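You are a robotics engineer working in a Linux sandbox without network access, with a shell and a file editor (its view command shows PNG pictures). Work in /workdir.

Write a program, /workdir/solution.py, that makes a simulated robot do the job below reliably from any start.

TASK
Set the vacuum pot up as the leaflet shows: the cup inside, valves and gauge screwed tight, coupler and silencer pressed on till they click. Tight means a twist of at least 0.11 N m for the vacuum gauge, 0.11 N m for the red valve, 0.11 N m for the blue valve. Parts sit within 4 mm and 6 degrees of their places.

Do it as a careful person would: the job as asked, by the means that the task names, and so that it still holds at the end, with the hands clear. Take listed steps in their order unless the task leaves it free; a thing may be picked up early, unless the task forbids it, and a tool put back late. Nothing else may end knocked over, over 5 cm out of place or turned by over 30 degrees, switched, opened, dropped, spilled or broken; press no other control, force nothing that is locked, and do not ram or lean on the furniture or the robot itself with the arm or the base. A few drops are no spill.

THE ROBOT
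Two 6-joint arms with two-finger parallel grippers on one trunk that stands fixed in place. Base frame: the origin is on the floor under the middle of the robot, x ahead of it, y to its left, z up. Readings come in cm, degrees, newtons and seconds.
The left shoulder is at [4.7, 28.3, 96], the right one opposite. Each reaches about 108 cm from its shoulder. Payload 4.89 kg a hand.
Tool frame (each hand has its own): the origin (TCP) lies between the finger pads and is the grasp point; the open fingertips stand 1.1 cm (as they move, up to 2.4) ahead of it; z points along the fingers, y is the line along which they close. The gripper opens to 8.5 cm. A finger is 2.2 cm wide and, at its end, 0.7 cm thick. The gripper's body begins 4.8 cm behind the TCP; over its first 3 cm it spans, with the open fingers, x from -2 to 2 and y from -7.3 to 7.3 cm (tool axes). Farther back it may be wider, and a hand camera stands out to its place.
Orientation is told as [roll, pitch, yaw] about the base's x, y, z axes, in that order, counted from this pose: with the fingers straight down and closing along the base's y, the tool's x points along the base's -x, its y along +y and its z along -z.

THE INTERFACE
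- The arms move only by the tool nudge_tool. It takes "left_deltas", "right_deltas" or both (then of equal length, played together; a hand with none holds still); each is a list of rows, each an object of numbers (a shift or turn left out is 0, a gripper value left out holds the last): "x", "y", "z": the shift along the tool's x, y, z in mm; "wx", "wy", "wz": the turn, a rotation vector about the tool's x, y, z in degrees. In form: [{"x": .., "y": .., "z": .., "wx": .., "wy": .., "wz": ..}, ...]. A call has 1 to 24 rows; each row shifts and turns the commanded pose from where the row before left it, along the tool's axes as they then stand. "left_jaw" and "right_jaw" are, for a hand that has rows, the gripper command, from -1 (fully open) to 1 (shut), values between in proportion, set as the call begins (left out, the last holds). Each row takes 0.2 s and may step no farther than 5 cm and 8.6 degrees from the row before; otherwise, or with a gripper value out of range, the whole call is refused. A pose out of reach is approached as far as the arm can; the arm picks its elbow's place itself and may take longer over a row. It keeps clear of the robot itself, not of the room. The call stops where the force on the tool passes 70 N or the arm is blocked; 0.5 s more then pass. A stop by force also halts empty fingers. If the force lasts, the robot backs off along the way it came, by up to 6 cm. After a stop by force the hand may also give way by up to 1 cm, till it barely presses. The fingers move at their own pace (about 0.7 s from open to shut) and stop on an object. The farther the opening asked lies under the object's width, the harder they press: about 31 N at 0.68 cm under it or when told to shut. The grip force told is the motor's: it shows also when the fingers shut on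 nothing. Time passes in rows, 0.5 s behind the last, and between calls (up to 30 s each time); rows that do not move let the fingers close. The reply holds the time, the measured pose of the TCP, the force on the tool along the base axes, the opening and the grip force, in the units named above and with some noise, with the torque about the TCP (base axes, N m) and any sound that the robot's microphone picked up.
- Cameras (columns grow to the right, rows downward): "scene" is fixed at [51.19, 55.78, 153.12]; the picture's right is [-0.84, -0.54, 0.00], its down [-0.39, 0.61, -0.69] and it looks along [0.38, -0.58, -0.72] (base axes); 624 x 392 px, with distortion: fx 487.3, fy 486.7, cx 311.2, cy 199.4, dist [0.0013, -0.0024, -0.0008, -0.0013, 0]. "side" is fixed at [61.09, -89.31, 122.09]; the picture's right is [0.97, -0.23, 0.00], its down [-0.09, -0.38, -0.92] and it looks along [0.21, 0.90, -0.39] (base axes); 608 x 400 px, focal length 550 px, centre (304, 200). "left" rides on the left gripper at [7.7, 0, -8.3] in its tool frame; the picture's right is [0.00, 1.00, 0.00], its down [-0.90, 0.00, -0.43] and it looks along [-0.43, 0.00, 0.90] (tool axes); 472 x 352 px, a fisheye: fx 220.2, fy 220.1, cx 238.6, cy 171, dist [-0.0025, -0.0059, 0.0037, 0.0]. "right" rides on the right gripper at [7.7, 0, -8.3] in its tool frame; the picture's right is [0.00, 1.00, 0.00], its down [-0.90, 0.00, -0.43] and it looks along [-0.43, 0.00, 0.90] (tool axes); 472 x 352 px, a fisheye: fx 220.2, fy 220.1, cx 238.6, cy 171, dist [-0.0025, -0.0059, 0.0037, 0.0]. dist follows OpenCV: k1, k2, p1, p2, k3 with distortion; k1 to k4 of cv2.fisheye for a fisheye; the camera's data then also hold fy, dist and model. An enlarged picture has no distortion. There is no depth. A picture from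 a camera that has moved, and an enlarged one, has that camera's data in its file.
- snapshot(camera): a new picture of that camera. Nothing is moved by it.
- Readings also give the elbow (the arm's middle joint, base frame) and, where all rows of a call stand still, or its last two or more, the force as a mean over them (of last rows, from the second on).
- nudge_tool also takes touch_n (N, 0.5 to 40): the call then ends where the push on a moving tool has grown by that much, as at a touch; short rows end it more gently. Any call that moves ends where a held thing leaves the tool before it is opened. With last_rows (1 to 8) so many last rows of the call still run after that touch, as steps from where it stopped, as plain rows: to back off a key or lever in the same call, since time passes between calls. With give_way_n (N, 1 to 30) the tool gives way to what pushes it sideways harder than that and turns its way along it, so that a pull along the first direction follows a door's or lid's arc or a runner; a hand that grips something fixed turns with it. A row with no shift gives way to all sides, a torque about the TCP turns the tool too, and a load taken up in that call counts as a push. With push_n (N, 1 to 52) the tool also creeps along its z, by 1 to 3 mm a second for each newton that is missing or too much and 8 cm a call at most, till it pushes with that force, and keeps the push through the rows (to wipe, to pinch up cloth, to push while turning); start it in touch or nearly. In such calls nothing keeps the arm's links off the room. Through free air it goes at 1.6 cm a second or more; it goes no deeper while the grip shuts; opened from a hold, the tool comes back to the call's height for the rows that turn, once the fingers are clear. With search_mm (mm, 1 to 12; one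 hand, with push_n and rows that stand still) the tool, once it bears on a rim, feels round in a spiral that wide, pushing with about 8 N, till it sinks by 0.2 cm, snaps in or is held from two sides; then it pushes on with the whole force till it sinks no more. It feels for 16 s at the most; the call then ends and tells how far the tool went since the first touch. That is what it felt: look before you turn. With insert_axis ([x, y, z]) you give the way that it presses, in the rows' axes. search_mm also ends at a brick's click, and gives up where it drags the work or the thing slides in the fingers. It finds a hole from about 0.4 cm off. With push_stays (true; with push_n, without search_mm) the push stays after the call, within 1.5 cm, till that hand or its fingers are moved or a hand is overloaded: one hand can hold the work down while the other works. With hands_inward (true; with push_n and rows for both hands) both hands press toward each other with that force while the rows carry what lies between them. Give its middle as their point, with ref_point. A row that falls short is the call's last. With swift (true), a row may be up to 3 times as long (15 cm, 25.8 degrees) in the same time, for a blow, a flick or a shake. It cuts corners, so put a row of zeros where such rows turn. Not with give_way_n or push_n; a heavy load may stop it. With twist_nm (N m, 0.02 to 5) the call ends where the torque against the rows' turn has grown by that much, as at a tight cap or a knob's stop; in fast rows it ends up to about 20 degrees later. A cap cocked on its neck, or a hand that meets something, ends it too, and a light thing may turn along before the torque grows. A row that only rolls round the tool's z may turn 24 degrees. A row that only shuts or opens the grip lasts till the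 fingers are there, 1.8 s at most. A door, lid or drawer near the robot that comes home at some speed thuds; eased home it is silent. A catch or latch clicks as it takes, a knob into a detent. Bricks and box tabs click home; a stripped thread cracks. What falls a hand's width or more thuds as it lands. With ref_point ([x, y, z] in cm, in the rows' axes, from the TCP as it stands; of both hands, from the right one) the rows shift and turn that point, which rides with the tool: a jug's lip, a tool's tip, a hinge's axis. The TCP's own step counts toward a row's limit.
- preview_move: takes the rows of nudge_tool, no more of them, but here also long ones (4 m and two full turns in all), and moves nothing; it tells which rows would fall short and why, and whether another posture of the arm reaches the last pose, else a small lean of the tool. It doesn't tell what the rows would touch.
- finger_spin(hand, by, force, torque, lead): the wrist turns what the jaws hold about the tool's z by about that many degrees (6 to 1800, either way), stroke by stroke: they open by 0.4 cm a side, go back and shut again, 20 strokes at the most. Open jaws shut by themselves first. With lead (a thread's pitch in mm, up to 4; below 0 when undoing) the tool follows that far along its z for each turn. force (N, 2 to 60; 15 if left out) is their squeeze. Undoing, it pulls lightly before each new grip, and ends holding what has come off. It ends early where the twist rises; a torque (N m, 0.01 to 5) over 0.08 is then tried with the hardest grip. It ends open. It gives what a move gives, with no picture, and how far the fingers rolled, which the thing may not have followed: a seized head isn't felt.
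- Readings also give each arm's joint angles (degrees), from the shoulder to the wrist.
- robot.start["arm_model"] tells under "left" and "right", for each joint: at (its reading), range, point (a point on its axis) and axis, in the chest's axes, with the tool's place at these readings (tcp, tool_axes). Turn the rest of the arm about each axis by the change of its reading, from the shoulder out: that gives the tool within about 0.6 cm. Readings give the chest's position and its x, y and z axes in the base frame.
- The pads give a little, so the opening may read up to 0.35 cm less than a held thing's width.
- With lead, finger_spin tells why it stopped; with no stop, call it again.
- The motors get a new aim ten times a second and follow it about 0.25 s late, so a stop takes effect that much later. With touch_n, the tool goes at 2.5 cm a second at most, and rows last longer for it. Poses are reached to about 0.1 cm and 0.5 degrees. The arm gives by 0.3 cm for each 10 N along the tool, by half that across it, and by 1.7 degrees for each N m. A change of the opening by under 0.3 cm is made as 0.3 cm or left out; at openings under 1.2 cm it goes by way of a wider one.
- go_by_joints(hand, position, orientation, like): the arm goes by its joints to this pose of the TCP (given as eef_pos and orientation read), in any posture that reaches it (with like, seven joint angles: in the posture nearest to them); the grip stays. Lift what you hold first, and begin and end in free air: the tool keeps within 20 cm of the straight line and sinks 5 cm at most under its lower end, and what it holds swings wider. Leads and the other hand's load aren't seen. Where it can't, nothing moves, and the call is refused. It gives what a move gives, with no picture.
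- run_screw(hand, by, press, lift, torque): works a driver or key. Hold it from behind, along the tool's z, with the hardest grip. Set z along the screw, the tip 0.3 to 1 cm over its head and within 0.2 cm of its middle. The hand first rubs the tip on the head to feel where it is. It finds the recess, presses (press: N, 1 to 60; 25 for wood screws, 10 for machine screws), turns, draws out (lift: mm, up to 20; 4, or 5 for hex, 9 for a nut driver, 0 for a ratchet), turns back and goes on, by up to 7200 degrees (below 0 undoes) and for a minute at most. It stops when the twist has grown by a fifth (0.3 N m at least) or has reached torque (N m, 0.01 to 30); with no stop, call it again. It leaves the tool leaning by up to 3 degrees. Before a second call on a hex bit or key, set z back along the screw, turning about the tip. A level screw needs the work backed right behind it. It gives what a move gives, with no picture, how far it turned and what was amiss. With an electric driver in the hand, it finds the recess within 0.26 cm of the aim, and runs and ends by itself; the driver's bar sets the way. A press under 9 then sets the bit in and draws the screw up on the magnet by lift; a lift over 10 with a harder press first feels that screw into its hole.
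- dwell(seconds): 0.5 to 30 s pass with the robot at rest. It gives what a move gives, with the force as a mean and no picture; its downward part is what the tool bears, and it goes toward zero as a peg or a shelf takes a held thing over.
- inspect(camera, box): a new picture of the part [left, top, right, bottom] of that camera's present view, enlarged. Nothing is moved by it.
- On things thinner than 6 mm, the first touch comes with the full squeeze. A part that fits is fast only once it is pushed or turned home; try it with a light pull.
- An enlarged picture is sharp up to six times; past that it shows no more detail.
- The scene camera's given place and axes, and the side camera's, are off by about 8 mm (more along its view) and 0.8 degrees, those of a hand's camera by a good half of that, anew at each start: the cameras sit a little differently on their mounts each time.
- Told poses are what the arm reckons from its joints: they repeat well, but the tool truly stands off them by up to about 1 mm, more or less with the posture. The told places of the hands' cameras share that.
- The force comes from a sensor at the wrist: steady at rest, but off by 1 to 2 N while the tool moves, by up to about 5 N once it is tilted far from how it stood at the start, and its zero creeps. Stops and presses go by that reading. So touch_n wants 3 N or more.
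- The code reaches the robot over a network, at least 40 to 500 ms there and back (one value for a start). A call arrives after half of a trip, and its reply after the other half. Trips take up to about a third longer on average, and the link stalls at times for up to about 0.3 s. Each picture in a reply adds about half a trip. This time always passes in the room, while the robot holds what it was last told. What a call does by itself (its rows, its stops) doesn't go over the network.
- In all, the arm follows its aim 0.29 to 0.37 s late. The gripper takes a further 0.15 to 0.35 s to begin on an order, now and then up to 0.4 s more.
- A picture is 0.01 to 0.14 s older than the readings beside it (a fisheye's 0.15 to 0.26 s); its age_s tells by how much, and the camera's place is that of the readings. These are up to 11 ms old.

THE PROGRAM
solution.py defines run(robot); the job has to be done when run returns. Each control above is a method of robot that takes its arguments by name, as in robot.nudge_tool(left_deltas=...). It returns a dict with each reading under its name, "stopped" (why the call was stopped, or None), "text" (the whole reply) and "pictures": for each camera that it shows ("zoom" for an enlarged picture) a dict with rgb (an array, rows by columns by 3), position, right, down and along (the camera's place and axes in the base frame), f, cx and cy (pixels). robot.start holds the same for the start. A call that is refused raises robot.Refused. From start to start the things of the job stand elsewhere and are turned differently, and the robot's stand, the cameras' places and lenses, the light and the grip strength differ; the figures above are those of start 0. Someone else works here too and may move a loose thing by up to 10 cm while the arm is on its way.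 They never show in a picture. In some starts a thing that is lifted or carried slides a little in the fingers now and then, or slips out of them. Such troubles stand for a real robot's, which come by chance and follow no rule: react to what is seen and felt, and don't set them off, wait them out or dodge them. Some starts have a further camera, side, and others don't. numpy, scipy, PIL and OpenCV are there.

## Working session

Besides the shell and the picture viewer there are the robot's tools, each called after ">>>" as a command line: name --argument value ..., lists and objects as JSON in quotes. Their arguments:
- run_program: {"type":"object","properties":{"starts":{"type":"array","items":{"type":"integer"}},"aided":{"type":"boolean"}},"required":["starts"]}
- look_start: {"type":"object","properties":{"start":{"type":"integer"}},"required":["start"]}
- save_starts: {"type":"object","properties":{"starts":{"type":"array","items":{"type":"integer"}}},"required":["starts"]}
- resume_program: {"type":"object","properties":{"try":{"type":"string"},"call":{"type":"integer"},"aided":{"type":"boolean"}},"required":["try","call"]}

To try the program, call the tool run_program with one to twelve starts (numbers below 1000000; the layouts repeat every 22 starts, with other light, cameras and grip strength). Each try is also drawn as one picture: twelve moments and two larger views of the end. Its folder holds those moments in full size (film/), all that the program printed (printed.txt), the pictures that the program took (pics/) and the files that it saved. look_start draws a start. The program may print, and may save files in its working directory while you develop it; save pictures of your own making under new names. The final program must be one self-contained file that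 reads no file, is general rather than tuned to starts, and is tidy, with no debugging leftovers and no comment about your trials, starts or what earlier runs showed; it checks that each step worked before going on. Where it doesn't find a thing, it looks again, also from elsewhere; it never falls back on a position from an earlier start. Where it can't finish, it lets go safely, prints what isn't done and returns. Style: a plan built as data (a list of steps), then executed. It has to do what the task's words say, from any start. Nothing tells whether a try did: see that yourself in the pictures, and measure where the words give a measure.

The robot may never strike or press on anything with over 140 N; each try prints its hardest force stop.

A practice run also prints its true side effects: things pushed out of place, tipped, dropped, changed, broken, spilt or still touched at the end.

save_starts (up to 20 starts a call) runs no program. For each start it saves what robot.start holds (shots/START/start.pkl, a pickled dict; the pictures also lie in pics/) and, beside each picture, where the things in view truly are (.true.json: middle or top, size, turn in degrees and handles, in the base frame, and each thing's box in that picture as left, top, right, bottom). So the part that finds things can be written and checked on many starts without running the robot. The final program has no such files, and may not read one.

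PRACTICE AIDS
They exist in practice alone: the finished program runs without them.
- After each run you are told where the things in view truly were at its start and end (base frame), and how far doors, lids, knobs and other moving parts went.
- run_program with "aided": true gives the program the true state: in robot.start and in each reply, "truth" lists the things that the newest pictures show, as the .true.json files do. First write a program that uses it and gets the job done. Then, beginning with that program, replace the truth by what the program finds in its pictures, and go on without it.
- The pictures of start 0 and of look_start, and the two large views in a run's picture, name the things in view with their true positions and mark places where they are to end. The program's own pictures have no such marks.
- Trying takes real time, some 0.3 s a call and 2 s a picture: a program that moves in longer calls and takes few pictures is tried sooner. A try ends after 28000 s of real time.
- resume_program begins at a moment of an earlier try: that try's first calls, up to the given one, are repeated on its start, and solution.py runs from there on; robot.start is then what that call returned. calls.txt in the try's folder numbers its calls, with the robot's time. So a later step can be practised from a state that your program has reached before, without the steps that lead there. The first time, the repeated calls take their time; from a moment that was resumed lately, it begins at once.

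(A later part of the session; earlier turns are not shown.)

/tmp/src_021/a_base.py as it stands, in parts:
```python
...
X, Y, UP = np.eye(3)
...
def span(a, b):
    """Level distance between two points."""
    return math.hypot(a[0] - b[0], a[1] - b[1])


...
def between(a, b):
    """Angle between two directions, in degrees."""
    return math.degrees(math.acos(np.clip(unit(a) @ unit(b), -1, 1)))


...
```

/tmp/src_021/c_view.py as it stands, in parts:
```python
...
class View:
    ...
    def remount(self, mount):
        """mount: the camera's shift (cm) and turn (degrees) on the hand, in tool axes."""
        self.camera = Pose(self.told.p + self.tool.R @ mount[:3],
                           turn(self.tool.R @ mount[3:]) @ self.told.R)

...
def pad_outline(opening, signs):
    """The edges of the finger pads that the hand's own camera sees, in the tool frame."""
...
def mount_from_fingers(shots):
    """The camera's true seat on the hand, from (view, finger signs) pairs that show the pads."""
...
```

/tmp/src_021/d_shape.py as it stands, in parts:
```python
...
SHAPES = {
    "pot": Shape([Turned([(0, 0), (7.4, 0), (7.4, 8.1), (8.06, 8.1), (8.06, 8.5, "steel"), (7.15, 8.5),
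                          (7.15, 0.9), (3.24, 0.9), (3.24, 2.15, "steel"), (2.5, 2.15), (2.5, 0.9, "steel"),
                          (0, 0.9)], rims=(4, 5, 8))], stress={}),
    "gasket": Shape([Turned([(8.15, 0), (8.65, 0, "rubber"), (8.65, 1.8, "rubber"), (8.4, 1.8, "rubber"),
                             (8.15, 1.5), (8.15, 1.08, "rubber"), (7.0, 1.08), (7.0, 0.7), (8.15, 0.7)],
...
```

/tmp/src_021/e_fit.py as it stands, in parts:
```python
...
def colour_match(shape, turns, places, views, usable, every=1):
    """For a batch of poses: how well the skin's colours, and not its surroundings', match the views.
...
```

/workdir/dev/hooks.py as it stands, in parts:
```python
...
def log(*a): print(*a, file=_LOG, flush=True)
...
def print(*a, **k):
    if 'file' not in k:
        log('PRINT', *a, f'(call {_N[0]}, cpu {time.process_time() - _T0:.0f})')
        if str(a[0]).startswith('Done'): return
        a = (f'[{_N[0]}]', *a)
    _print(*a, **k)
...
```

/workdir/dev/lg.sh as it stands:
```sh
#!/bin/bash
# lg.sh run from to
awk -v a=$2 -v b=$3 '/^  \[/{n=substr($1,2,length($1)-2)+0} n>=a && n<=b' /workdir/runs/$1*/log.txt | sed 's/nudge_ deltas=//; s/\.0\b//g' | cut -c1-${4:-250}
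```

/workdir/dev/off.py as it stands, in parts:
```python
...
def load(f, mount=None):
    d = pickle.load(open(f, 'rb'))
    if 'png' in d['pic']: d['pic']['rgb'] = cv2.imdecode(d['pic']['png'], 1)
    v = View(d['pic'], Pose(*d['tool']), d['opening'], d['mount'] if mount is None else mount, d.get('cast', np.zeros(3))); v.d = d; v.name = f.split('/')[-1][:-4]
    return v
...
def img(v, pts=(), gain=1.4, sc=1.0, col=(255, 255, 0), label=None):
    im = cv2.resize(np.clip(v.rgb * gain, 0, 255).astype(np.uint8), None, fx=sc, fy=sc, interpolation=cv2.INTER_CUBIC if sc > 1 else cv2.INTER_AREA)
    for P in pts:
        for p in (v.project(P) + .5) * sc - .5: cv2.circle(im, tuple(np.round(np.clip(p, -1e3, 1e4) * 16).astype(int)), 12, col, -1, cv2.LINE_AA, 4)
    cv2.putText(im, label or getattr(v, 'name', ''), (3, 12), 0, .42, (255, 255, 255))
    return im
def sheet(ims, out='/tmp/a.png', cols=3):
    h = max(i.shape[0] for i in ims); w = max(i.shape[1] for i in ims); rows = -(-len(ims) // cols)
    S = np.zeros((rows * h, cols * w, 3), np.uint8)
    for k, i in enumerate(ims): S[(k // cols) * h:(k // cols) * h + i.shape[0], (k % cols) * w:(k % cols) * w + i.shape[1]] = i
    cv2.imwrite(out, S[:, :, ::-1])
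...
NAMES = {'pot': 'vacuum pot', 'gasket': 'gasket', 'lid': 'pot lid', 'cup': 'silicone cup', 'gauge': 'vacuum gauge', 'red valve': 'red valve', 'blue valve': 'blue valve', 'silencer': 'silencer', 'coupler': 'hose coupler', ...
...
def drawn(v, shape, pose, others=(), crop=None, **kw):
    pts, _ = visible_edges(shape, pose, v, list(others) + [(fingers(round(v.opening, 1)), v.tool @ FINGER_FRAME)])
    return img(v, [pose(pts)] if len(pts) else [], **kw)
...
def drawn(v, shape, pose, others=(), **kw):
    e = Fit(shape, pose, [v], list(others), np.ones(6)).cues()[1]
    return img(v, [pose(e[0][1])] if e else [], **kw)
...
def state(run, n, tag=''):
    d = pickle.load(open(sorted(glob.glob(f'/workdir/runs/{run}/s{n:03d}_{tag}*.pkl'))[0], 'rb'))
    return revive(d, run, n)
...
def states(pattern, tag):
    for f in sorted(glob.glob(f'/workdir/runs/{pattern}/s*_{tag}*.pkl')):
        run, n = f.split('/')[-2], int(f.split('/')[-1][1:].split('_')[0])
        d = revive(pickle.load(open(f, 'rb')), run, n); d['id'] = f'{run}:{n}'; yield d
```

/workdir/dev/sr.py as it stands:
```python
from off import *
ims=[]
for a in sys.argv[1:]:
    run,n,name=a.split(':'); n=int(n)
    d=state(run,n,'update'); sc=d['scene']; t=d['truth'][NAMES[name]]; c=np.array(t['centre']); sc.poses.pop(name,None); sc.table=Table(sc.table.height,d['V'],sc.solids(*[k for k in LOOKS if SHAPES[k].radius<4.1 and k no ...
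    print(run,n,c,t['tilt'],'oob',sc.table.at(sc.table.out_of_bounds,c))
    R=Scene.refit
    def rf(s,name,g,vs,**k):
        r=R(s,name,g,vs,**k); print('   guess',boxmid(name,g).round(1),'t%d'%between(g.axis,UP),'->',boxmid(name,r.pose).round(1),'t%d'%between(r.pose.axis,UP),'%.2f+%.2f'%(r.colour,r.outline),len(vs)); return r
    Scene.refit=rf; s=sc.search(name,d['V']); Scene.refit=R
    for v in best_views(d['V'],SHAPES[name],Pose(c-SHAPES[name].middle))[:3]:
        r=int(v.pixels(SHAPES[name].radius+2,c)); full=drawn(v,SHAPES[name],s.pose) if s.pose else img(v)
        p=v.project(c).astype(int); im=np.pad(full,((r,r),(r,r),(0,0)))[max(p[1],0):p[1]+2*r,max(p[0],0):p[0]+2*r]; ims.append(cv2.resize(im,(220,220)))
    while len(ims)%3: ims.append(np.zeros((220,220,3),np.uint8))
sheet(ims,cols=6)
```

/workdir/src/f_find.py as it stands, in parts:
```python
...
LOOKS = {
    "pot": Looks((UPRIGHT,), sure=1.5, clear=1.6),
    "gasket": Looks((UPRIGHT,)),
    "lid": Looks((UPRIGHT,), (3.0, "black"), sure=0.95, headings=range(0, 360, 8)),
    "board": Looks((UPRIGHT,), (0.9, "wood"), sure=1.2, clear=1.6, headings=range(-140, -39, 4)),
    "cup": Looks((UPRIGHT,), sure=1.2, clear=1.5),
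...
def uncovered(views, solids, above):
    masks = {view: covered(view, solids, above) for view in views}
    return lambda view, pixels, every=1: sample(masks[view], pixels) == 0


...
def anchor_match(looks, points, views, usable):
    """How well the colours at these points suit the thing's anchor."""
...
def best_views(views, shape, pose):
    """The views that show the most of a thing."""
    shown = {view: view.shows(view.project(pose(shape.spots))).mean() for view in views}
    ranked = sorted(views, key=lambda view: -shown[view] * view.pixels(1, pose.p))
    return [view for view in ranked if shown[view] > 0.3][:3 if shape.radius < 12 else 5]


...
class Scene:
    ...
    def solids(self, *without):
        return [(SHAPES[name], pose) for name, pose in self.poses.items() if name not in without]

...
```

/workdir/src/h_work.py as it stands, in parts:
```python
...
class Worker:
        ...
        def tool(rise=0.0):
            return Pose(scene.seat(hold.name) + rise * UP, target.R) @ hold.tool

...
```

```bash
cd /workdir; grep -v '^  \[' runs/023_start16/log.txt | cut -c1-200 | grep -B4 -A1 '^TROUBLE' ; dev/lg.sh 023_start16 524 540 300 | grep '^  \['
```

```text
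PLAN gauge right cost 0.01 chord 1.8 w 5.0 open 6.2 tilt 0/0 roll 0/4 slack 23.1/4.7 room 0.57/1.53 [0.   0.   4.92] to [81.81 -1.57 84.88] 2s
EXAMINE lid [80.19 -5.8  84.8 ] t0 ERR [-0.01 -0.1   0.1 ] dt0 0.66+0.92 moved 0.07 v321 v323
EXAMINE gauge [ 60.43 -13.18  76.88] t0 ERR [0.03 0.02 0.18] dt0 0.73+0.92 moved 0.19 v325 v327
PLAN gauge right cost 0.01 chord 1.8 w 5.0 open 6.2 tilt 0/0 roll 0/4 slack 23.2/4.7 room 0.57/1.53 [0.   0.   4.92] to [81.78 -1.58 84.88] 1s
TROUBLE the gauge has moved @ confirm<pick<seat<run<run
PRINT Trouble with the gauge tight on the black stud: the gauge has moved. (call 330, cpu 196)
--
EXAMINE coupler [83.02 -9.27 91.1 ] t1 ERR [ 0.12 -0.07  0.  ] dt1 0.36+0.76 moved 0.10 v526 v529
PRINT Done: the coupler clicked onto the red valve. (call 529, cpu 356)
PLAN silencer left cost 2.39 chord 1.2 w 1.8 open 3.0 tilt 12/84 roll -149/0 slack 5.5/23.8 room 0.63/0.43 [-2.13 -0.02  1.39] to [75.79 -6.21 88.88] 6s
EXAMINE blue valve [75.99 -5.93 87.26] t0 ERR [ 0.09  0.07 -0.04] dt0 0.51+0.75 moved 0.11 v532 v534
TROUBLE the left arm fell short: stopped in row 21 (left hand): the force on the tool passed its limit at 70 N (the readings are from after the stop); the commanded pose is now the measured one @ move
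PRINT Trouble with the silencer clicked onto the blue valve: the left arm fell short: stopped in row 21 (left hand): the force on the tool passed its limit at 70 N (the readings are from after the sto
  [524] 1526.2 R nudge_ right=1 jaw=-1 [80.57, -6.22, 101.17] [0.1, -14, -52] F [1.5, -0.6, 0.7] M [0.12, 0.2, -0.02] w 8.51 0.1 | 
  [527] 1530.9 R nudge_ right=12 [79.24, -10.87, 101.11] [-0.1, -14.5, 23.1] F [1.9, -0.4, 0.8] M [0.05, 0.28, 0.05] w 8.51 0 | 
  [530] 1545.8 R nudge_ right=14 [48.07, -52.45, 105.13] [-0.1, 0, 0] F [1.4, -0.8, 0.6] M [0.12, 0.2, 0.01] w 8.51 0.1 | 
  [531] 1550.1 L nudge_ left=16 [75.35, -2.36, 97.24] [-0.1, -14.6, -84.7] F [-0.3, 0.2, -0.5] M [-0.03, 0.02, 0.04] w 8.51 0 | 
  [533] 1554.1 L nudge_ left=12 [71.88, -5.54, 97.29] [0.3, -14.7, -9.8] F [1, 1.3, -0.7] M [-0.16, 0.19, -0.02] w 8.51 0 | 
  [535] 1562.5 L nudge_ left=21 [75.09, 60.74, 86.9] [-0.6, -14.3, 15.2] F [-1.7, 1.3, 3.5] M [-0.37, 0.14, -0.11] w 8.56 0.7 | stopped in row 21 (left hand): the force on the tool passed its limit at 70 N (the readings are from after the stop); the commanded pose is now the measured one
  [536] 1567.9 L nudge_ left=21 [69.16, -0, 103.89] [0.1, 0.2, 0] F [0.6, 0.6, 0.3] M [-0.1, 0.15, 0.03] w 8.51 0.1 | 
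  [539] 1571.3 L nudge_ left=6 [68.98, 15.01, 103.93] [-0.1, -0.1, 0] F [0.1, 0.1, 0.2] M [-0.01, 0.06, 0.03] w 8.51 0.1 | 
```

```bash
cd /workdir; for s in 15 9 10 11; do echo == $s; grep -v '^  \[' runs/023_start$s/log.txt | cut -c1-180 | grep -B4 '^TROUBLE'; done
```

```text
== 15
EXAMINE lid [83.92 19.24 85.06] t0 ERR [-0.08  0.14  0.36] dt0 0.64+0.88 moved 0.11 v282 v285
EXAMINE blue valve [79.41 18.59 87.99] t1 ERR [0.01 0.09 0.39] dt1 0.50+0.86 moved 0.38 v283 v286
EXAMINE lid [83.93 19.25 85.06] t1 ERR [-0.07  0.15  0.36] dt1 0.64+0.89 moved 0.01 v288 v291
EXAMINE blue valve [79.41 18.57 88.  ] t1 ERR [0.01 0.07 0.4 ] dt1 0.51+0.85 moved 0.37 v289 v292
TROUBLE the blue valve does not sit right @ seat<run<run<<module><_run_code<_run_module_as_main
--
PLAN coupler right cost 2.62 chord 0.8 w 2.0 open 3.2 tilt 21/74 roll -130/-6 slack 9.6/11.0 room 0.58/0.53 [-2.13  0.58  2.09] to [86.83 15.67 88.8 ] 14s
EXAMINE red valve [86.63 15.82 87.63] t0 ERR [0.03 0.02 0.33] dt0 0.42+0.80 moved 0.03 v497 v499
EXAMINE coupler [85.2   4.08 75.36] t82 ERR [0.1  0.08 0.36] dt-8 0.74+0.51 moved 0.21 v501 v503
PLAN coupler right cost 2.41 chord 0.8 w 2.0 open 3.2 tilt 22/64 roll -132/-10 slack 9.7/11.6 room 0.49/0.58 [-2.    0.53  2.46] to [86.81 15.63 88.8 ] 4s
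TROUBLE the coupler has moved @ confirm<pick<seat<run<run
== 9
PRINT Done: the gauge tight on the black stud. (call 424, cpu 209)
PLAN coupler NONE 1s
EXAMINE red valve [88.01 19.29 87.28] t0 ERR [-0.09 -0.01 -0.02] dt0 0.55+0.79 moved 0.03 v426 v428
EXAMINE coupler NONE 0.00+0.00 moved 0.00 v430 v432
TROUBLE the coupler is not where it was @ locate<prepare<seat<run<run<<module>
== 10
== 11
```

```bash
cd /workdir; grep -v '^  \[' runs/023_start16/log.txt | cut -c1-150 | grep  'silencer' | head -20;  grep -v '^  \[' runs/023_start15/log.txt | cut -c1-150 | grep 'TABLE\|CALIB\|EXAMINE\|SLIDE' | head -30; grep -v '^  \[' runs/023_start9/log.txt | cut -c1-150 | grep 'coupler' | head; cd dev;  cat > x.py <<'E'
from off import *
ims=[]
d=state('023_start16',534,'examine'); sc=d['scene']; print(sc.poses['silencer'].p)
u=list(states('023_start16','update'))
d=u[-2]; print(d['id'])
for v in best_views(d['V'],SHAPES['silencer'],sc.poses['silencer'])[:3]: ims.append(drawn(v,SHAPES['silencer'],sc.poses['silencer'],sc=0.8))
d=state('023_start9',432,'examine'); 
for v in d['V']: ims.append(drawn(v,SHAPES['coupler'],d['guess'],sc=0.8))
d=state('023_start15',503,'examine'); 
for v in d['V'][:1]: ims.append(drawn(v,SHAPES['coupler'],d['found'],sc=0.8))
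sheet(ims)
E
python x.py
```

```text
SEARCH silencer NONE 0.00+0.00 0s
SEARCH silencer [79.06 61.79 74.76] t98 ERR [10.76 70.49 -0.94] dt-0 0.42+0.62 2s
PLAN silencer left cost 2.39 chord 1.2 w 1.8 open 3.0 tilt 12/84 roll -149/0 slack 5.5/23.8 room 0.63/0.43 [-2.13 -0.02  1.39] to [75.79 -6.21 88.88] 
PRINT Trouble with the silencer clicked onto the blue valve: the left arm fell short: stopped in row 21 (left hand): the force on the tool passed its 
SEARCH silencer [68.42 -8.68 75.66] t98 ERR [ 0.12  0.02 -0.04] dt-0 0.78+0.70 1s
PLAN silencer NONE 4s
EXAMINE silencer [68.34 -8.7  75.71] t98 ERR [0.04 0.   0.01] dt0 0.58+0.69 moved 0.09 v560 v562
PLAN silencer NONE 3s
PLAN silencer NONE 1s
PLAN silencer left cost 2.64 chord 1.2 w 1.8 open 3.0 tilt 16/16 roll -12/130 slack 7.6/5.2 room 0.19/0.53 [-2.2  -0.63  0.2 ] to [ 72.68 -25.59  75.0
EXAMINE silencer [68.46 -8.64 75.6 ] t98 ERR [ 0.16  0.06 -0.1 ] dt-0 0.65+0.72 moved 0.16 v566 v568
PLAN silencer left cost 2.56 chord 1.2 w 1.8 open 3.0 tilt 16/16 roll -13/127 slack 7.7/8.0 room 0.19/0.53 [-2.21 -0.63  0.2 ] to [ 68.68 -25.56  75.0
CONFIRM silencer [68.46 -8.64 75.7 ] t97 ERR [0.16 0.06 0.  ] dt-1 v571
INHAND False before silencer [ 66.92 -26.01  76.71] t98 ERR [-0.08 -0.01  0.01] dt1 | after silencer [ 66.92 -26.01  76.71] t98 ERR [-0.08 -0.01  0.01
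PLAN silencer left cost 2.65 chord 1.2 w 1.8 open 3.0 tilt 13/84 roll 123/0 slack 3.6/23.8 room 0.63/0.43 [-2.13 -0.03  1.39] to [75.78 -6.21 88.88] 7
EXAMINE silencer [ 67.16 -25.95  74.74] t98 ERR [ 0.06  0.05 -0.06] dt-0 0.74+0.72 moved 0.11 v590 v592
PLAN silencer left cost 2.85 chord 1.2 w 1.8 open 3.0 tilt 12/84 roll 122/-3 slack 3.4/5.7 room 0.63/0.57 [-2.13  0.01  1.39] to [75.89 -6.11 88.88] 3
CONFIRM silencer [ 67.15 -25.92  74.77] t98 ERR [ 0.05  0.08 -0.03] dt-0 v595
INHAND False before silencer [75.9  -6.23 93.61] t0 ERR [-0.1   0.07  0.01] dt0 | after silencer [75.9  -6.23 93.61] t0 ERR [-0.1   0.07  0.01] dt0 v6
EXAMINE silencer [75.88 -6.12 90.67] t0 ERR [ 0.08  0.08 -0.03] dt0 0.62+0.75 moved 0.10 v614 v617
CALIB left 0.93 [ 0.13  0.19  0.36 -0.56 -0.02  0.76] [ 0.1  -0.07  0.11] 1s
CALIB right 0.84 [ 0.13  0.25 -0.05  0.13 -0.2   0.38] [ 0.03 -0.01  0.24] 1s
TABLE 73.90
EXAMINE pot [93.85  1.26 78.19] t0 ERR [-0.05 -0.04 -0.01] dt0 0.94+0.95 moved 0.10 v045 v047
EXAMINE cup [73.62 15.67 77.07] t0 ERR [-0.08 -0.03  0.07] dt0 0.94+0.85 moved 0.22 v049 v051
EXAMINE cup [93.84  1.31 77.97] t0 ERR [-0.06  0.01  0.07] dt0 0.82+0.83 moved 0.18 v069 v071
EXAMINE pot [93.85  1.27 78.19] t0 ERR [-0.05 -0.03 -0.01] dt0 0.92+0.90 moved 0.03 v073 v075
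EXAMINE gasket [90.37 23.36 74.95] t0 ERR [-0.13 -0.04  0.05] dt0 0.65+0.89 moved 0.19 v077 v079
EXAMINE gasket [93.91  1.23 82.71] t0 ERR [-0.09 -0.07  0.01] dt0 0.63+0.83 moved 0.09 v097 v099
EXAMINE gasket [94.01  1.43 83.07] t1 ERR [0.01 0.13 0.37] dt1 0.63+0.70 moved 0.52 v102 v104
EXAMINE lid [ 96.65 -26.74  76.12] t1 ERR [0.05 0.06 0.32] dt1 0.59+0.65 moved 0.50 v106 v108
EXAMINE gasket [93.98  1.4  83.05] t1 ERR [-0.02  0.1   0.35] dt1 0.55+0.81 moved 0.04 v127 v130
EXAMINE lid [94.    1.35 84.99] t0 ERR [0.   0.05 0.29] dt0 0.68+0.81 moved 0.20 v128 v131
SLIDE left [93.93  1.43 73.91] [-10.  18.   0.] [] cost 2.5 chord 1.4 13s
EXAMINE lid [93.95  1.2  84.67] t0 ERR [-0.05 -0.1  -0.03] dt0 0.66+0.84 moved 0.17 v135 v137
SLIDE left [93.87  1.28 73.91] [-10.  18.   0.] [] cost 2.5 chord 1.4 11s
EXAMINE lid [83.93 19.05 84.67] t0 ERR [-0.07 -0.05 -0.03] dt0 0.61+0.87 moved 0.04 v150 v152
EXAMINE lid [83.99 19.19 85.04] t1 ERR [-0.01  0.09  0.34] dt1 0.68+0.88 moved 0.47 v155 v157
EXAMINE red valve [ 75.74 -33.22  75.34] t91 ERR [-0.06  0.08  0.34] dt1 0.60+0.73 moved 0.51 v159 v161
EXAMINE lid [84.06 19.17 84.99] t0 ERR [0.06 0.07 0.29] dt0 0.63+0.89 moved 0.08 v182 v185
EXAMINE red valve [86.82 16.01 87.92] t0 ERR [0.02 0.11 0.32] dt0 0.46+0.82 moved 0.35 v183 v186
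EXAMINE lid [84.02 19.11 84.71] t0 ERR [ 0.02 -0.09  0.01] dt0 0.54+0.89 moved 0.29 v248 v251
EXAMINE red valve [86.79 15.93 87.37] t0 ERR [-0.01 -0.07  0.07] dt0 0.50+0.82 moved 0.13 v249 v252
EXAMINE lid [84.03 19.3  85.01] t0 ERR [0.03 0.1  0.31] dt0 0.66+0.78 moved 0.43 v255 v257
EXAMINE blue valve [ 82.   -29.87  75.3 ] t90 ERR [0.1  0.03 0.3 ] dt0 0.64+0.80 moved 0.49 v259 v261
EXAMINE lid [83.92 19.24 85.06] t0 ERR [-0.08  0.14  0.36] dt0 0.64+0.88 moved 0.11 v282 v285
EXAMINE blue valve [79.41 18.59 87.99] t1 ERR [0.01 0.09 0.39] dt1 0.50+0.86 moved 0.38 v283 v286
EXAMINE lid [83.93 19.25 85.06] t1 ERR [-0.07  0.15  0.36] dt1 0.64+0.89 moved 0.01 v288 v291
EXAMINE blue valve [79.41 18.57 88.  ] t1 ERR [0.01 0.07 0.4 ] dt1 0.51+0.85 moved 0.37 v289 v292
EXAMINE lid [83.92 19.11 84.7 ] t0 ERR [-0.08  0.01  0.  ] dt0 0.65+0.83 moved 0.13 v313 v315
SEARCH coupler [103.83  54.61  74.96] t90 ERR [38.13 48.81 -0.04] dt-0 0.71+0.64 5s
PLAN coupler NONE 1s
EXAMINE coupler NONE 0.00+0.00 moved 0.00 v430 v432
TROUBLE the coupler is not where it was @ locate<prepare<seat<run<run<<module>
PRINT Trouble with the coupler clicked onto the red valve: the coupler is not where it was. (call 432, cpu 217)
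SEARCH coupler [65.63  5.83 74.98] t90 ERR [-0.07  0.03 -0.02] dt-0 0.71+0.72 6s
PLAN coupler right cost 2.06 chord 0.8 w 2.0 open 3.2 tilt 15/84 roll -48/-4 slack 16.1/4.2 room 0.46/0.47 [-2.2   0.59  1.7 ] to [87.94 19.08 88.87] 
EXAMINE coupler [65.6   5.85 75.08] t90 ERR [-0.1   0.05  0.08] dt0 0.63+0.74 moved 0.11 v504 v506
PLAN coupler right cost 2.35 chord 1.8 w 2.0 open 2.7 tilt 5/84 roll -48/-4 slack 14.9/4.1 room 0.12/0.45 [-2.13 -0.    1.69] to [87.95 19.03 88.87] 9
CONFIRM coupler [65.61  5.86 74.97] t90 ERR [-0.09  0.06 -0.03] dt0 v509
[80.794 61.681 75.018]
023_start16:350
```

View /tmp/a.png

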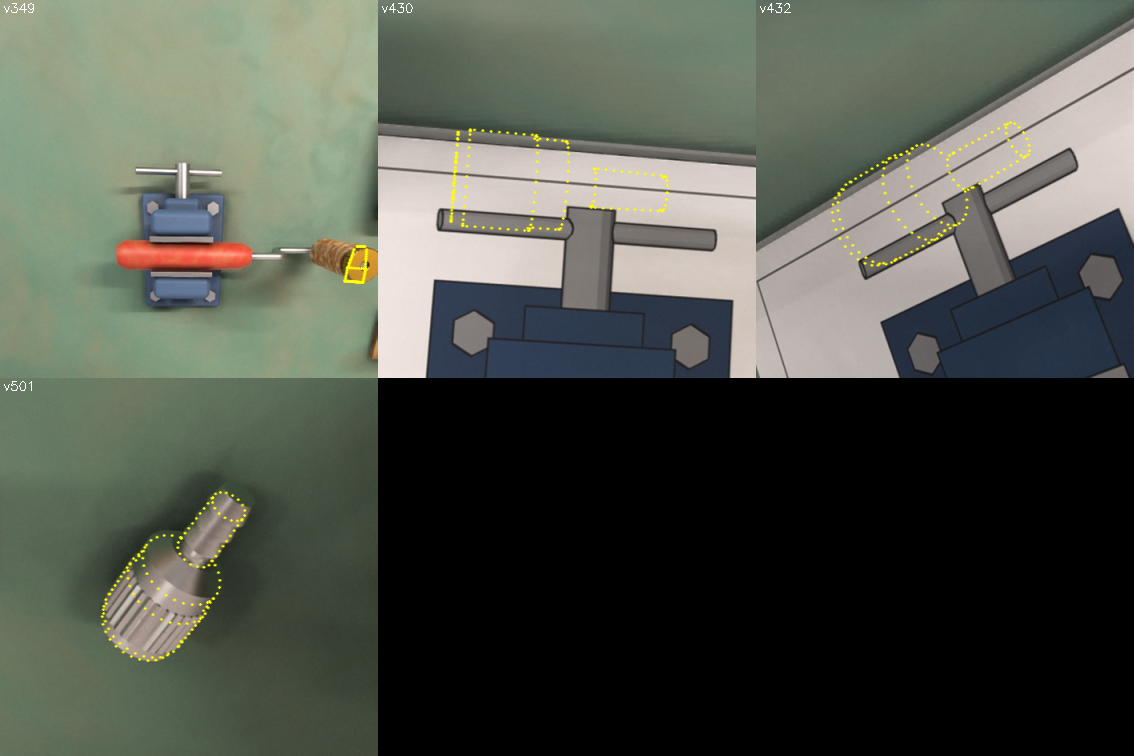

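```bash
cd /workdir/dev; export OMP_NUM_THREADS=1; ls ../shots | tr '\n' ' '; cat > x.py <<'E'
from off import *
import json,re
for n in range(22):
    fs=glob.glob(f'/workdir/shots/{n}/**/*.true.json',recursive=True)
    T={}
    for f in fs:
        j=json.load(open(f)); 
        for t in (j if isinstance(j,list) else j.get('things',j)): T[t['name']]=t
    if not T: continue
    g=lambda k: np.array(T[NAMES[k]].get('centre') or T[NAMES[k]].get('middle')) if NAMES[k] in T else None
    P=g('pot'); B=g('board')
    ps={k:g(k) for k in NAMES if g(k) is not None}
    far=lambda c,ks: max((span(ps[k],c),k) for k in ks if k in ps) if c is not None else (0,'')
    small=['gauge','red valve','blue valve','silencer','coupler']
    print(n,'pot',P[:2],'board',None if B is None else B[:2],'y %.0f..%.0f x %.0f..%.0f'%(min(p[1] for p in ps.values()),max(p[1] for p in ps.values()),min(p[0] for p in ps.values()),max(p[0] for p in ps.values())),'small/pot %.0f %s'%far(P,small),'small/board %.0f %s'%far(B,small),'big/pot %.0f %s'%far(P,['cup','lid','gasket']))
E
python x.py; cat > x.py <<'E'
from off import *
import re
for run in sorted(glob.glob('/workdir/runs/02[13]_start*')):
    side={}; errs={'left':[],'right':[]}; cal={}
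    for l in open(run+'/log.txt'):
        if l.startswith('CALIB'): cal[l.split()[1]]=l.split(']')[0][6:]
        m=re.match(r'EXAMINE (\w+) .*ERR \[(.*?)\].* (v\d+)$',l)
        if m and m[1] in('lid','gasket','gauge','cup','blue','red'):
            s=pickle.load(open(f'{run}/{m[3]}.pkl','rb'))['side']; errs[s].append([float(x) for x in m[2].split()])
    print(run.split('/')[-1],*[f'| {cal[s]} n{len(e)} {np.median(e,0).round(2) if e else ""}' for s,e in errs.items()])
E
python x.py
```

```text
0 1 10 11 12 13 14 15 16 17 18 19 2 3 4 5 6 7 8 9 0 pot [94.4 -8.1] board [ 75.3 -12. ] y -32..21 x 70..94 small/pot 30 blue valve small/board 23 blue valve big/pot 36 cup
1 pot [90.  -0.4] board [75.3 -7. ] y -28..24 x 69..94 small/pot 33 coupler small/board 29 red valve big/pot 25 gasket
2 pot [ 86.3 -14.7] board [ 70.3 -17. ] y -36..19 x 66..90 small/pot 35 red valve small/board 33 red valve big/pot 34 gasket
3 pot [84.4 -3.7] board [ 67.1 -13.7] y -33..26 x 64..86 small/pot 35 blue valve small/board 39 gauge big/pot 30 gasket
4 pot [88.6 -4.8] board [ 68.6 -10.5] y -34..18 x 68..89 small/pot 36 red valve small/board 23 red valve big/pot 29 lid
5 pot [97.   3.5] board [75.3 -2. ] y -23..31 x 72..97 small/pot 34 silencer small/board 21 silencer big/pot 33 cup
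6 pot [83.4 -7.4] board [ 66.4 -14.9] y -30..20 x 59..83 small/pot 31 blue valve small/board 34 blue valve big/pot 23 cup
7 pot [91.7 -1.3] board [75.3 -7. ] y -22..23 x 69..92 small/pot 29 coupler small/board 17 blue valve big/pot 29 cup
8 pot [94.2  3.6] board [75.3 -2. ] y -23..34 x 72..94 small/pot 35 gauge small/board 21 gauge big/pot 30 gasket
9 pot [85.3  5.6] board [70.3  3. ] y -19..33 x 66..90 small/pot 30 silencer small/board 22 silencer big/pot 28 cup
10 pot [86.8  7.4] board [65.3  3. ] y -20..39 x 60..87 small/pot 35 silencer small/board 23 coupler big/pot 37 cup
11 pot [85.3  0.4] board [65.3 -7. ] y -28..29 x 60..88 small/pot 34 gauge small/board 21 gauge big/pot 29 gasket
12 pot [91.5  4.9] board [70.3 -2. ] y -22..27 x 66..92 small/pot 32 silencer small/board 21 silencer big/pot 27 lid
13 pot [91.9 -2.1] board [76.2 -8.1] y -28..27 x 72..94 small/pot 30 red valve small/board 20 red valve big/pot 29 gasket
14 pot [90.4 -0.6] board [72.6 -2.3] y -27..28 x 67..90 small/pot 29 red valve small/board 19 blue valve big/pot 32 cup
15 pot [93.9  1.3] board [76.8 -8.4] y -33..23 x 69..97 small/pot 39 red valve small/board 25 red valve big/pot 28 lid
16 pot [84.7 -1.9] board [68.6 -3.7] y -35..23 x 60..86 small/pot 37 red valve small/board 31 red valve big/pot 31 cup
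17 pot [83.1  7.9] board [65.3  3. ] y -20..38 x 60..83 small/pot 32 blue valve small/board 23 blue valve big/pot 30 gasket
18 pot [87.9 -3. ] board [69.  -7.8] y -34..19 x 66..88 small/pot 38 red valve small/board 26 red valve big/pot 28 cup
19 pot [90.6  3. ] board [71.5 -1.1] y -26..29 x 63..91 small/pot 34 silencer small/board 25 silencer big/pot 27 cup
021_start1 | left 0.93 [ 0.17 -0.17 -0.14 -0.5   0.67  0.02 n2 [-0.04 -0.   -0.02] | right 0.86 [ 0.52 -0.17 -0.89  0.06 -0.15 -0.14 n33 [ 0.07 -0.01  0.12]
021_start2 | left 0.85 [-0.17  0.19  0.32  0.04 -0.73 -0.53 n13 [0.08 0.04 0.16] | right 0.98 [-0.14 -0.19 -0.08 -0.06 -0.24 -0.35 n20 [ 0.02 -0.02  0.06]
021_start3 | left 0.81 [-0.1   0.31 -0.03 -0.06 -0.13  0.35 n12 [-0.09 -0.11 -0.01] | right 0.74 [ 0.43 -0.47 -0.39  0.04 -0.43 -0.38 n27 [ 0.02 -0.06 -0.02]
021_start4 | left 0.92 [ 0.19  0.11  0.48  0.46 -0.51 -0.14 n35 [-0.07  0.01 -0.01] | right 0.86 [-0.23  0.05  0.48  0.63 -0.32  0.55 n12 [ 0.02 -0.    0.11]
021_start5 | left 0.90 [-0.48 -0.39  0.54  0.26 -0.34  0.15 n28 [-0.02  0.03  0.01] | right 0.94 [-0.37 -0.26  0.04 -0.43 -0.39  0.04 n4 [ 0.03 -0.08  0.04]
021_start6 | left 0.98 [-0.9  -0.44  0.34  0.09 -0.31 -0.3  n9 [-0.03  0.    0.15] | right 0.76 [-0.22  0.04 -0.25 -0.18  0.27 -0.46 n27 [-0.03  0.04 -0.01]
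021_start7 | left 0.94 [ 0.22 -0.29 -0.21  0.3   0.34  0.31 n31 [ 0.04 -0.01  0.08] | right 0.98 [-0.07 -0.24  1.12 -0.32 -0.06  0.2  n6 [-0.02  0.02  0.07]
021_start8 | left 0.93 [-0.37 -0.16  0.44 -0.43 -0.16  0.01 n32 [-0.06  0.06  0.06] | right 0.92 [ 0.35  0.02  0.59 -0.14 -0.08  0.56 n4 [0.   0.02 0.16]
023_start10 | left 0.97 [ 0.02 -0.38 -0.45  0.19  0.39 -0.37 n24 [-0.06  0.03 -0.12] | right 0.94 [ 0.34 -0.07  0.04 -0.06  0.2   0.18 n10 [ 0.   -0.06 -0.03]
023_start11 | left 0.97 [-0.28 -0.23  0.15  0.78 -0.35 -0.3  n18 [0.05 0.04 0.16] | right 0.98 [ 0.21  0.12  0.6  -0.46 -0.68  0.36 n17 [-0.01  0.    0.16]
023_start12 | left 0.86 [-0.62  0.1   0.91  0.24  0.19  0.01 n22 [-0.04  0.04 -0.09] | right 0.92 [ 0.35 -0.12 -0.34 -0.55  0.11  0.09 n13 [-0.07  0.04 -0.03]
023_start13 | left 0.82 [ 0.79  0.   -1.03  0.56 -0.86 -0.19 n2 [-0.06  0.    0.1 ] | right 0.99 [-0.07  0.39 -0.16  0.34  0.4   0.09 n6 [-0.    0.02  0.1 ]
023_start14 | left 0.98 [-0.1   0.28 -0.19  0.15  0.43 -0.52 n4 [-0.08  0.08  0.1 ] | right 0.99 [-0.07 -0.16 -0.89 -0.25 -0.33 -0.74 n0 
023_start15 | left 0.93 [ 0.13  0.19  0.36 -0.56 -0.02  0.76 n24 [-0.05 -0.04  0.  ] | right 0.84 [ 0.13  0.25 -0.05  0.13 -0.2   0.38 n16 [0.01 0.08 0.34]
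023_start16 | left 0.98 [ 0.47  0.26 -0.15 -0.02  0.21 -0.35 n13 [ 0.07  0.07 -0.04] | right 0.99 [ 0.68 -0.13  0.28 -0.4  -0.09  0.18 n28 [ 0.02 -0.02  0.07]
023_start9 | left 0.97 [-0.22  0.02  0.16 -0.32  0.13 -0.19 n19 [-0.07  0.01 -0.05] | right 0.98 [-0.26 -0.06 -0.27 -0.41 -0.22 -0.33 n16 [-0.08  0.02  0.04]
```

```bash
cd /workdir/dev; export OMP_NUM_THREADS=1; grep -n 'CALIB\|jaw' ../runs/023_start15/log.txt | head -8 | cut -c1-150; cat > x.py <<'E'
from off import *
vs=[load(f) for f in sorted(glob.glob('/workdir/runs/023_start15/v0[01]*.pkl'))]
vs=[v for v in vs if v.d['side']=='right' and v.d['radius']==2.7]; print([v.name for v in vs])
shots=list(zip(vs,[(-1,1),(-1,),(1,)]))
m,sh=mount_from_fingers(shots); print(m,sh)
ims=[]
for v,s in shots:
    v.remount(m); ims.append(img(v,[v.tool(pad_outline(v.opening,s)[0])],gain=1.8,sc=0.9))
sheet(ims)
E
python x.py
```

```text
3:  [4] 7.3 L nudge_ left=1 jaw=0.53 [65.94, 21.0, 104.0] [0.0, 0.0, 0.0] F [-0.8, 0.3, -0.3] M [-0.04, -0.12, -0.02] w 2.03 0.1 | 
4:  [6] 9.8 L nudge_ left=1 jaw=-1.0 [65.94, 21.0, 104.0] [0.0, 0.0, 0.0] F [-0.5, 0.1, -0.3] M [-0.02, -0.06, -0.02] w 8.51 0.0 | 
5:CALIB left 0.93 [ 0.13  0.19  0.36 -0.56 -0.02  0.76] [ 0.1  -0.07  0.11] 1s
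8:  [12] 20.6 R nudge_ right=1 jaw=0.53 [66.08, -21.04, 103.97] [0.2, 0.0, -0.3] F [-0.2, 0.4, 0.2] M [-0.04, -0.03, 0.0] w 1.99 0.1 | 
9:  [14] 23.3 R nudge_ right=1 jaw=-1.0 [66.08, -21.04, 103.97] [0.2, 0.0, -0.3] F [-0.3, 0.3, -0.1] M [-0.04, -0.04, 0.0] w 8.51 0.1 | 
10:CALIB right 0.84 [ 0.13  0.25 -0.05  0.13 -0.2   0.38] [ 0.03 -0.01  0.24] 1s
18:  [36] 51.4 L nudge_ left=1 jaw=1.0 [76.99, 36.96, 104.01] [0.0, 0.0, 0.0] F [-0.2, 0.8, -0.2] M [-0.1, -0.03, 0.0] w 0.0 28.6 | 
39:  [44] 105.0 L nudge_ left=1 jaw=-1.0 [91.76, 9.43, 93.49] [0.0, -14.1, -75.0] F [-1.5, 0.4, -0.1] M [-0.05, -0.21, 0.04] w 8.51 0.0 | 
['v013', 'v015', 'v016']
[ 0.126  0.254 -0.054  0.127 -0.2    0.383] 0.8377659574468085
```

View /tmp/a.png

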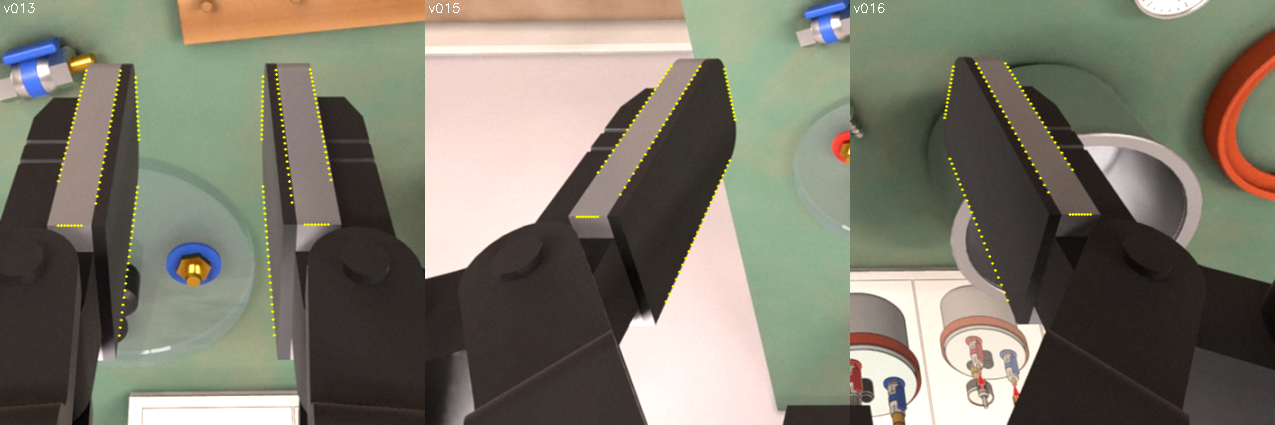

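```bash
cd /workdir/dev; export OMP_NUM_THREADS=1; ls ../runs/023_start16 | grep update; python sr.py 023_start16:42:silencer 023_start16:350:silencer 023_start9:42:coupler
```

```text
s042_update.pkl
s350_update.pkl
s554_update.pkl
023_start16 42 [68.3 -8.7 75.7] 98 oob False
023_start16 350 [68.3 -8.7 75.7] 98 oob False
   guess [78.5 63.3 74.8] t97 -> [78.3 63.1 74.8] t98 0.63+0.42 1
   guess [79.2 62.  74.8] t97 -> [79.1 61.8 74.8] t97 0.42+0.62 1
   guess [79.3 62.  74.8] t97 -> [79.1 61.8 74.8] t97 0.42+0.59 1
   guess [78.9 60.2 74.8] t97 -> [79.5 60.7 74.8] t97 0.26+0.55 1
023_start9 42 [65.7  5.8 75. ] 90 oob False
   guess [103.3  49.9  75. ] t89 -> [103.5  50.2  75. ] t89 0.67+0.45 1
   guess [65.5  5.  76.2] t0 -> [65.7  4.8 76.2] t9 0.69+0.68 3
   guess [104.9  48.3  75. ] t89 -> [105.4  48.5  75. ] t89 0.66+0.37 1
   guess [104.   54.4  75. ] t89 -> [103.8  54.6  75. ] t89 0.71+0.64 1
```

View /tmp/a.png

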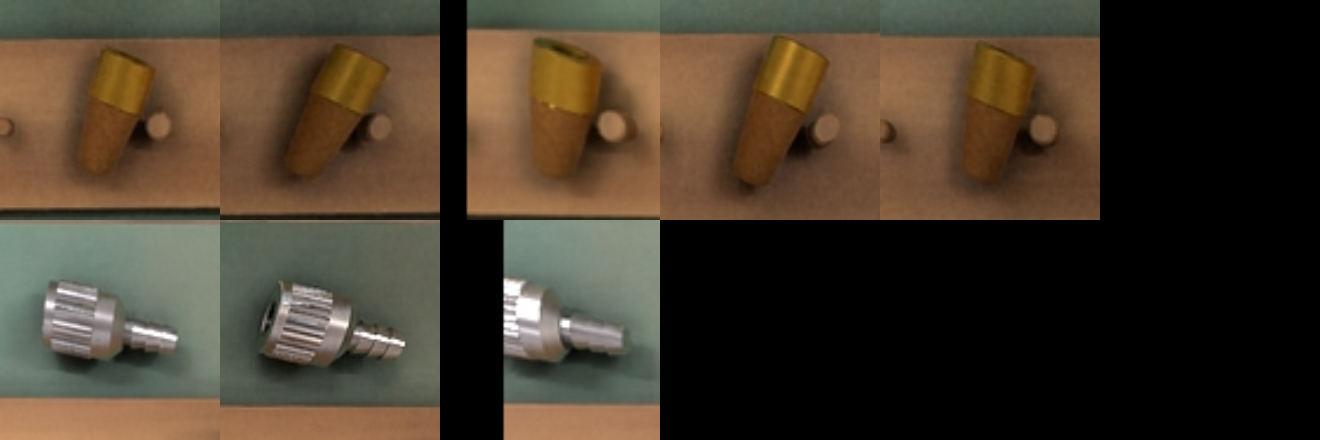

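```bash
cd /workdir/dev; export OMP_NUM_THREADS=1; cat > x.py <<'E'
from off import *
good=state('023_start16',554,'update')['scene'].poses['silencer']
for n in (42,350,554):
    d=state('023_start16',n,'update'); sc=d['scene']; sc.poses.pop('silencer',None); vs=d['V']; sh=SHAPES['silencer']
    usable=uncovered(vs,sc.solids(),sc.table.height+1)
    print(n,'table',sc.table.height,'board',sc.poses['board'].p,between(sc.poses['board'].axis,UP),'anchor',anchor_match(LOOKS['silencer'],good([[0,0,1.4]]),vs,usable),'col',colour_match(sh,good.R[None],good.p[None],vs,usable),colour_match(sh,good.R[None],good.p[None],vs,lambda *a:True))
E
python x.py
```

```text
42 table 73.97832192447007 board [68.705 -3.676 74.078] 0.3898760548663072 anchor [0.] col [0.] [0.759]
350 table 73.97832192447007 board [68.723 -3.6   74.128] 0.5867494243299339 anchor [0.] col [0.] [0.798]
554 table 73.97832192447007 board [68.731 -3.644 73.996] 0.07199185687105238 anchor [0.905] col [0.781] [0.778]
```

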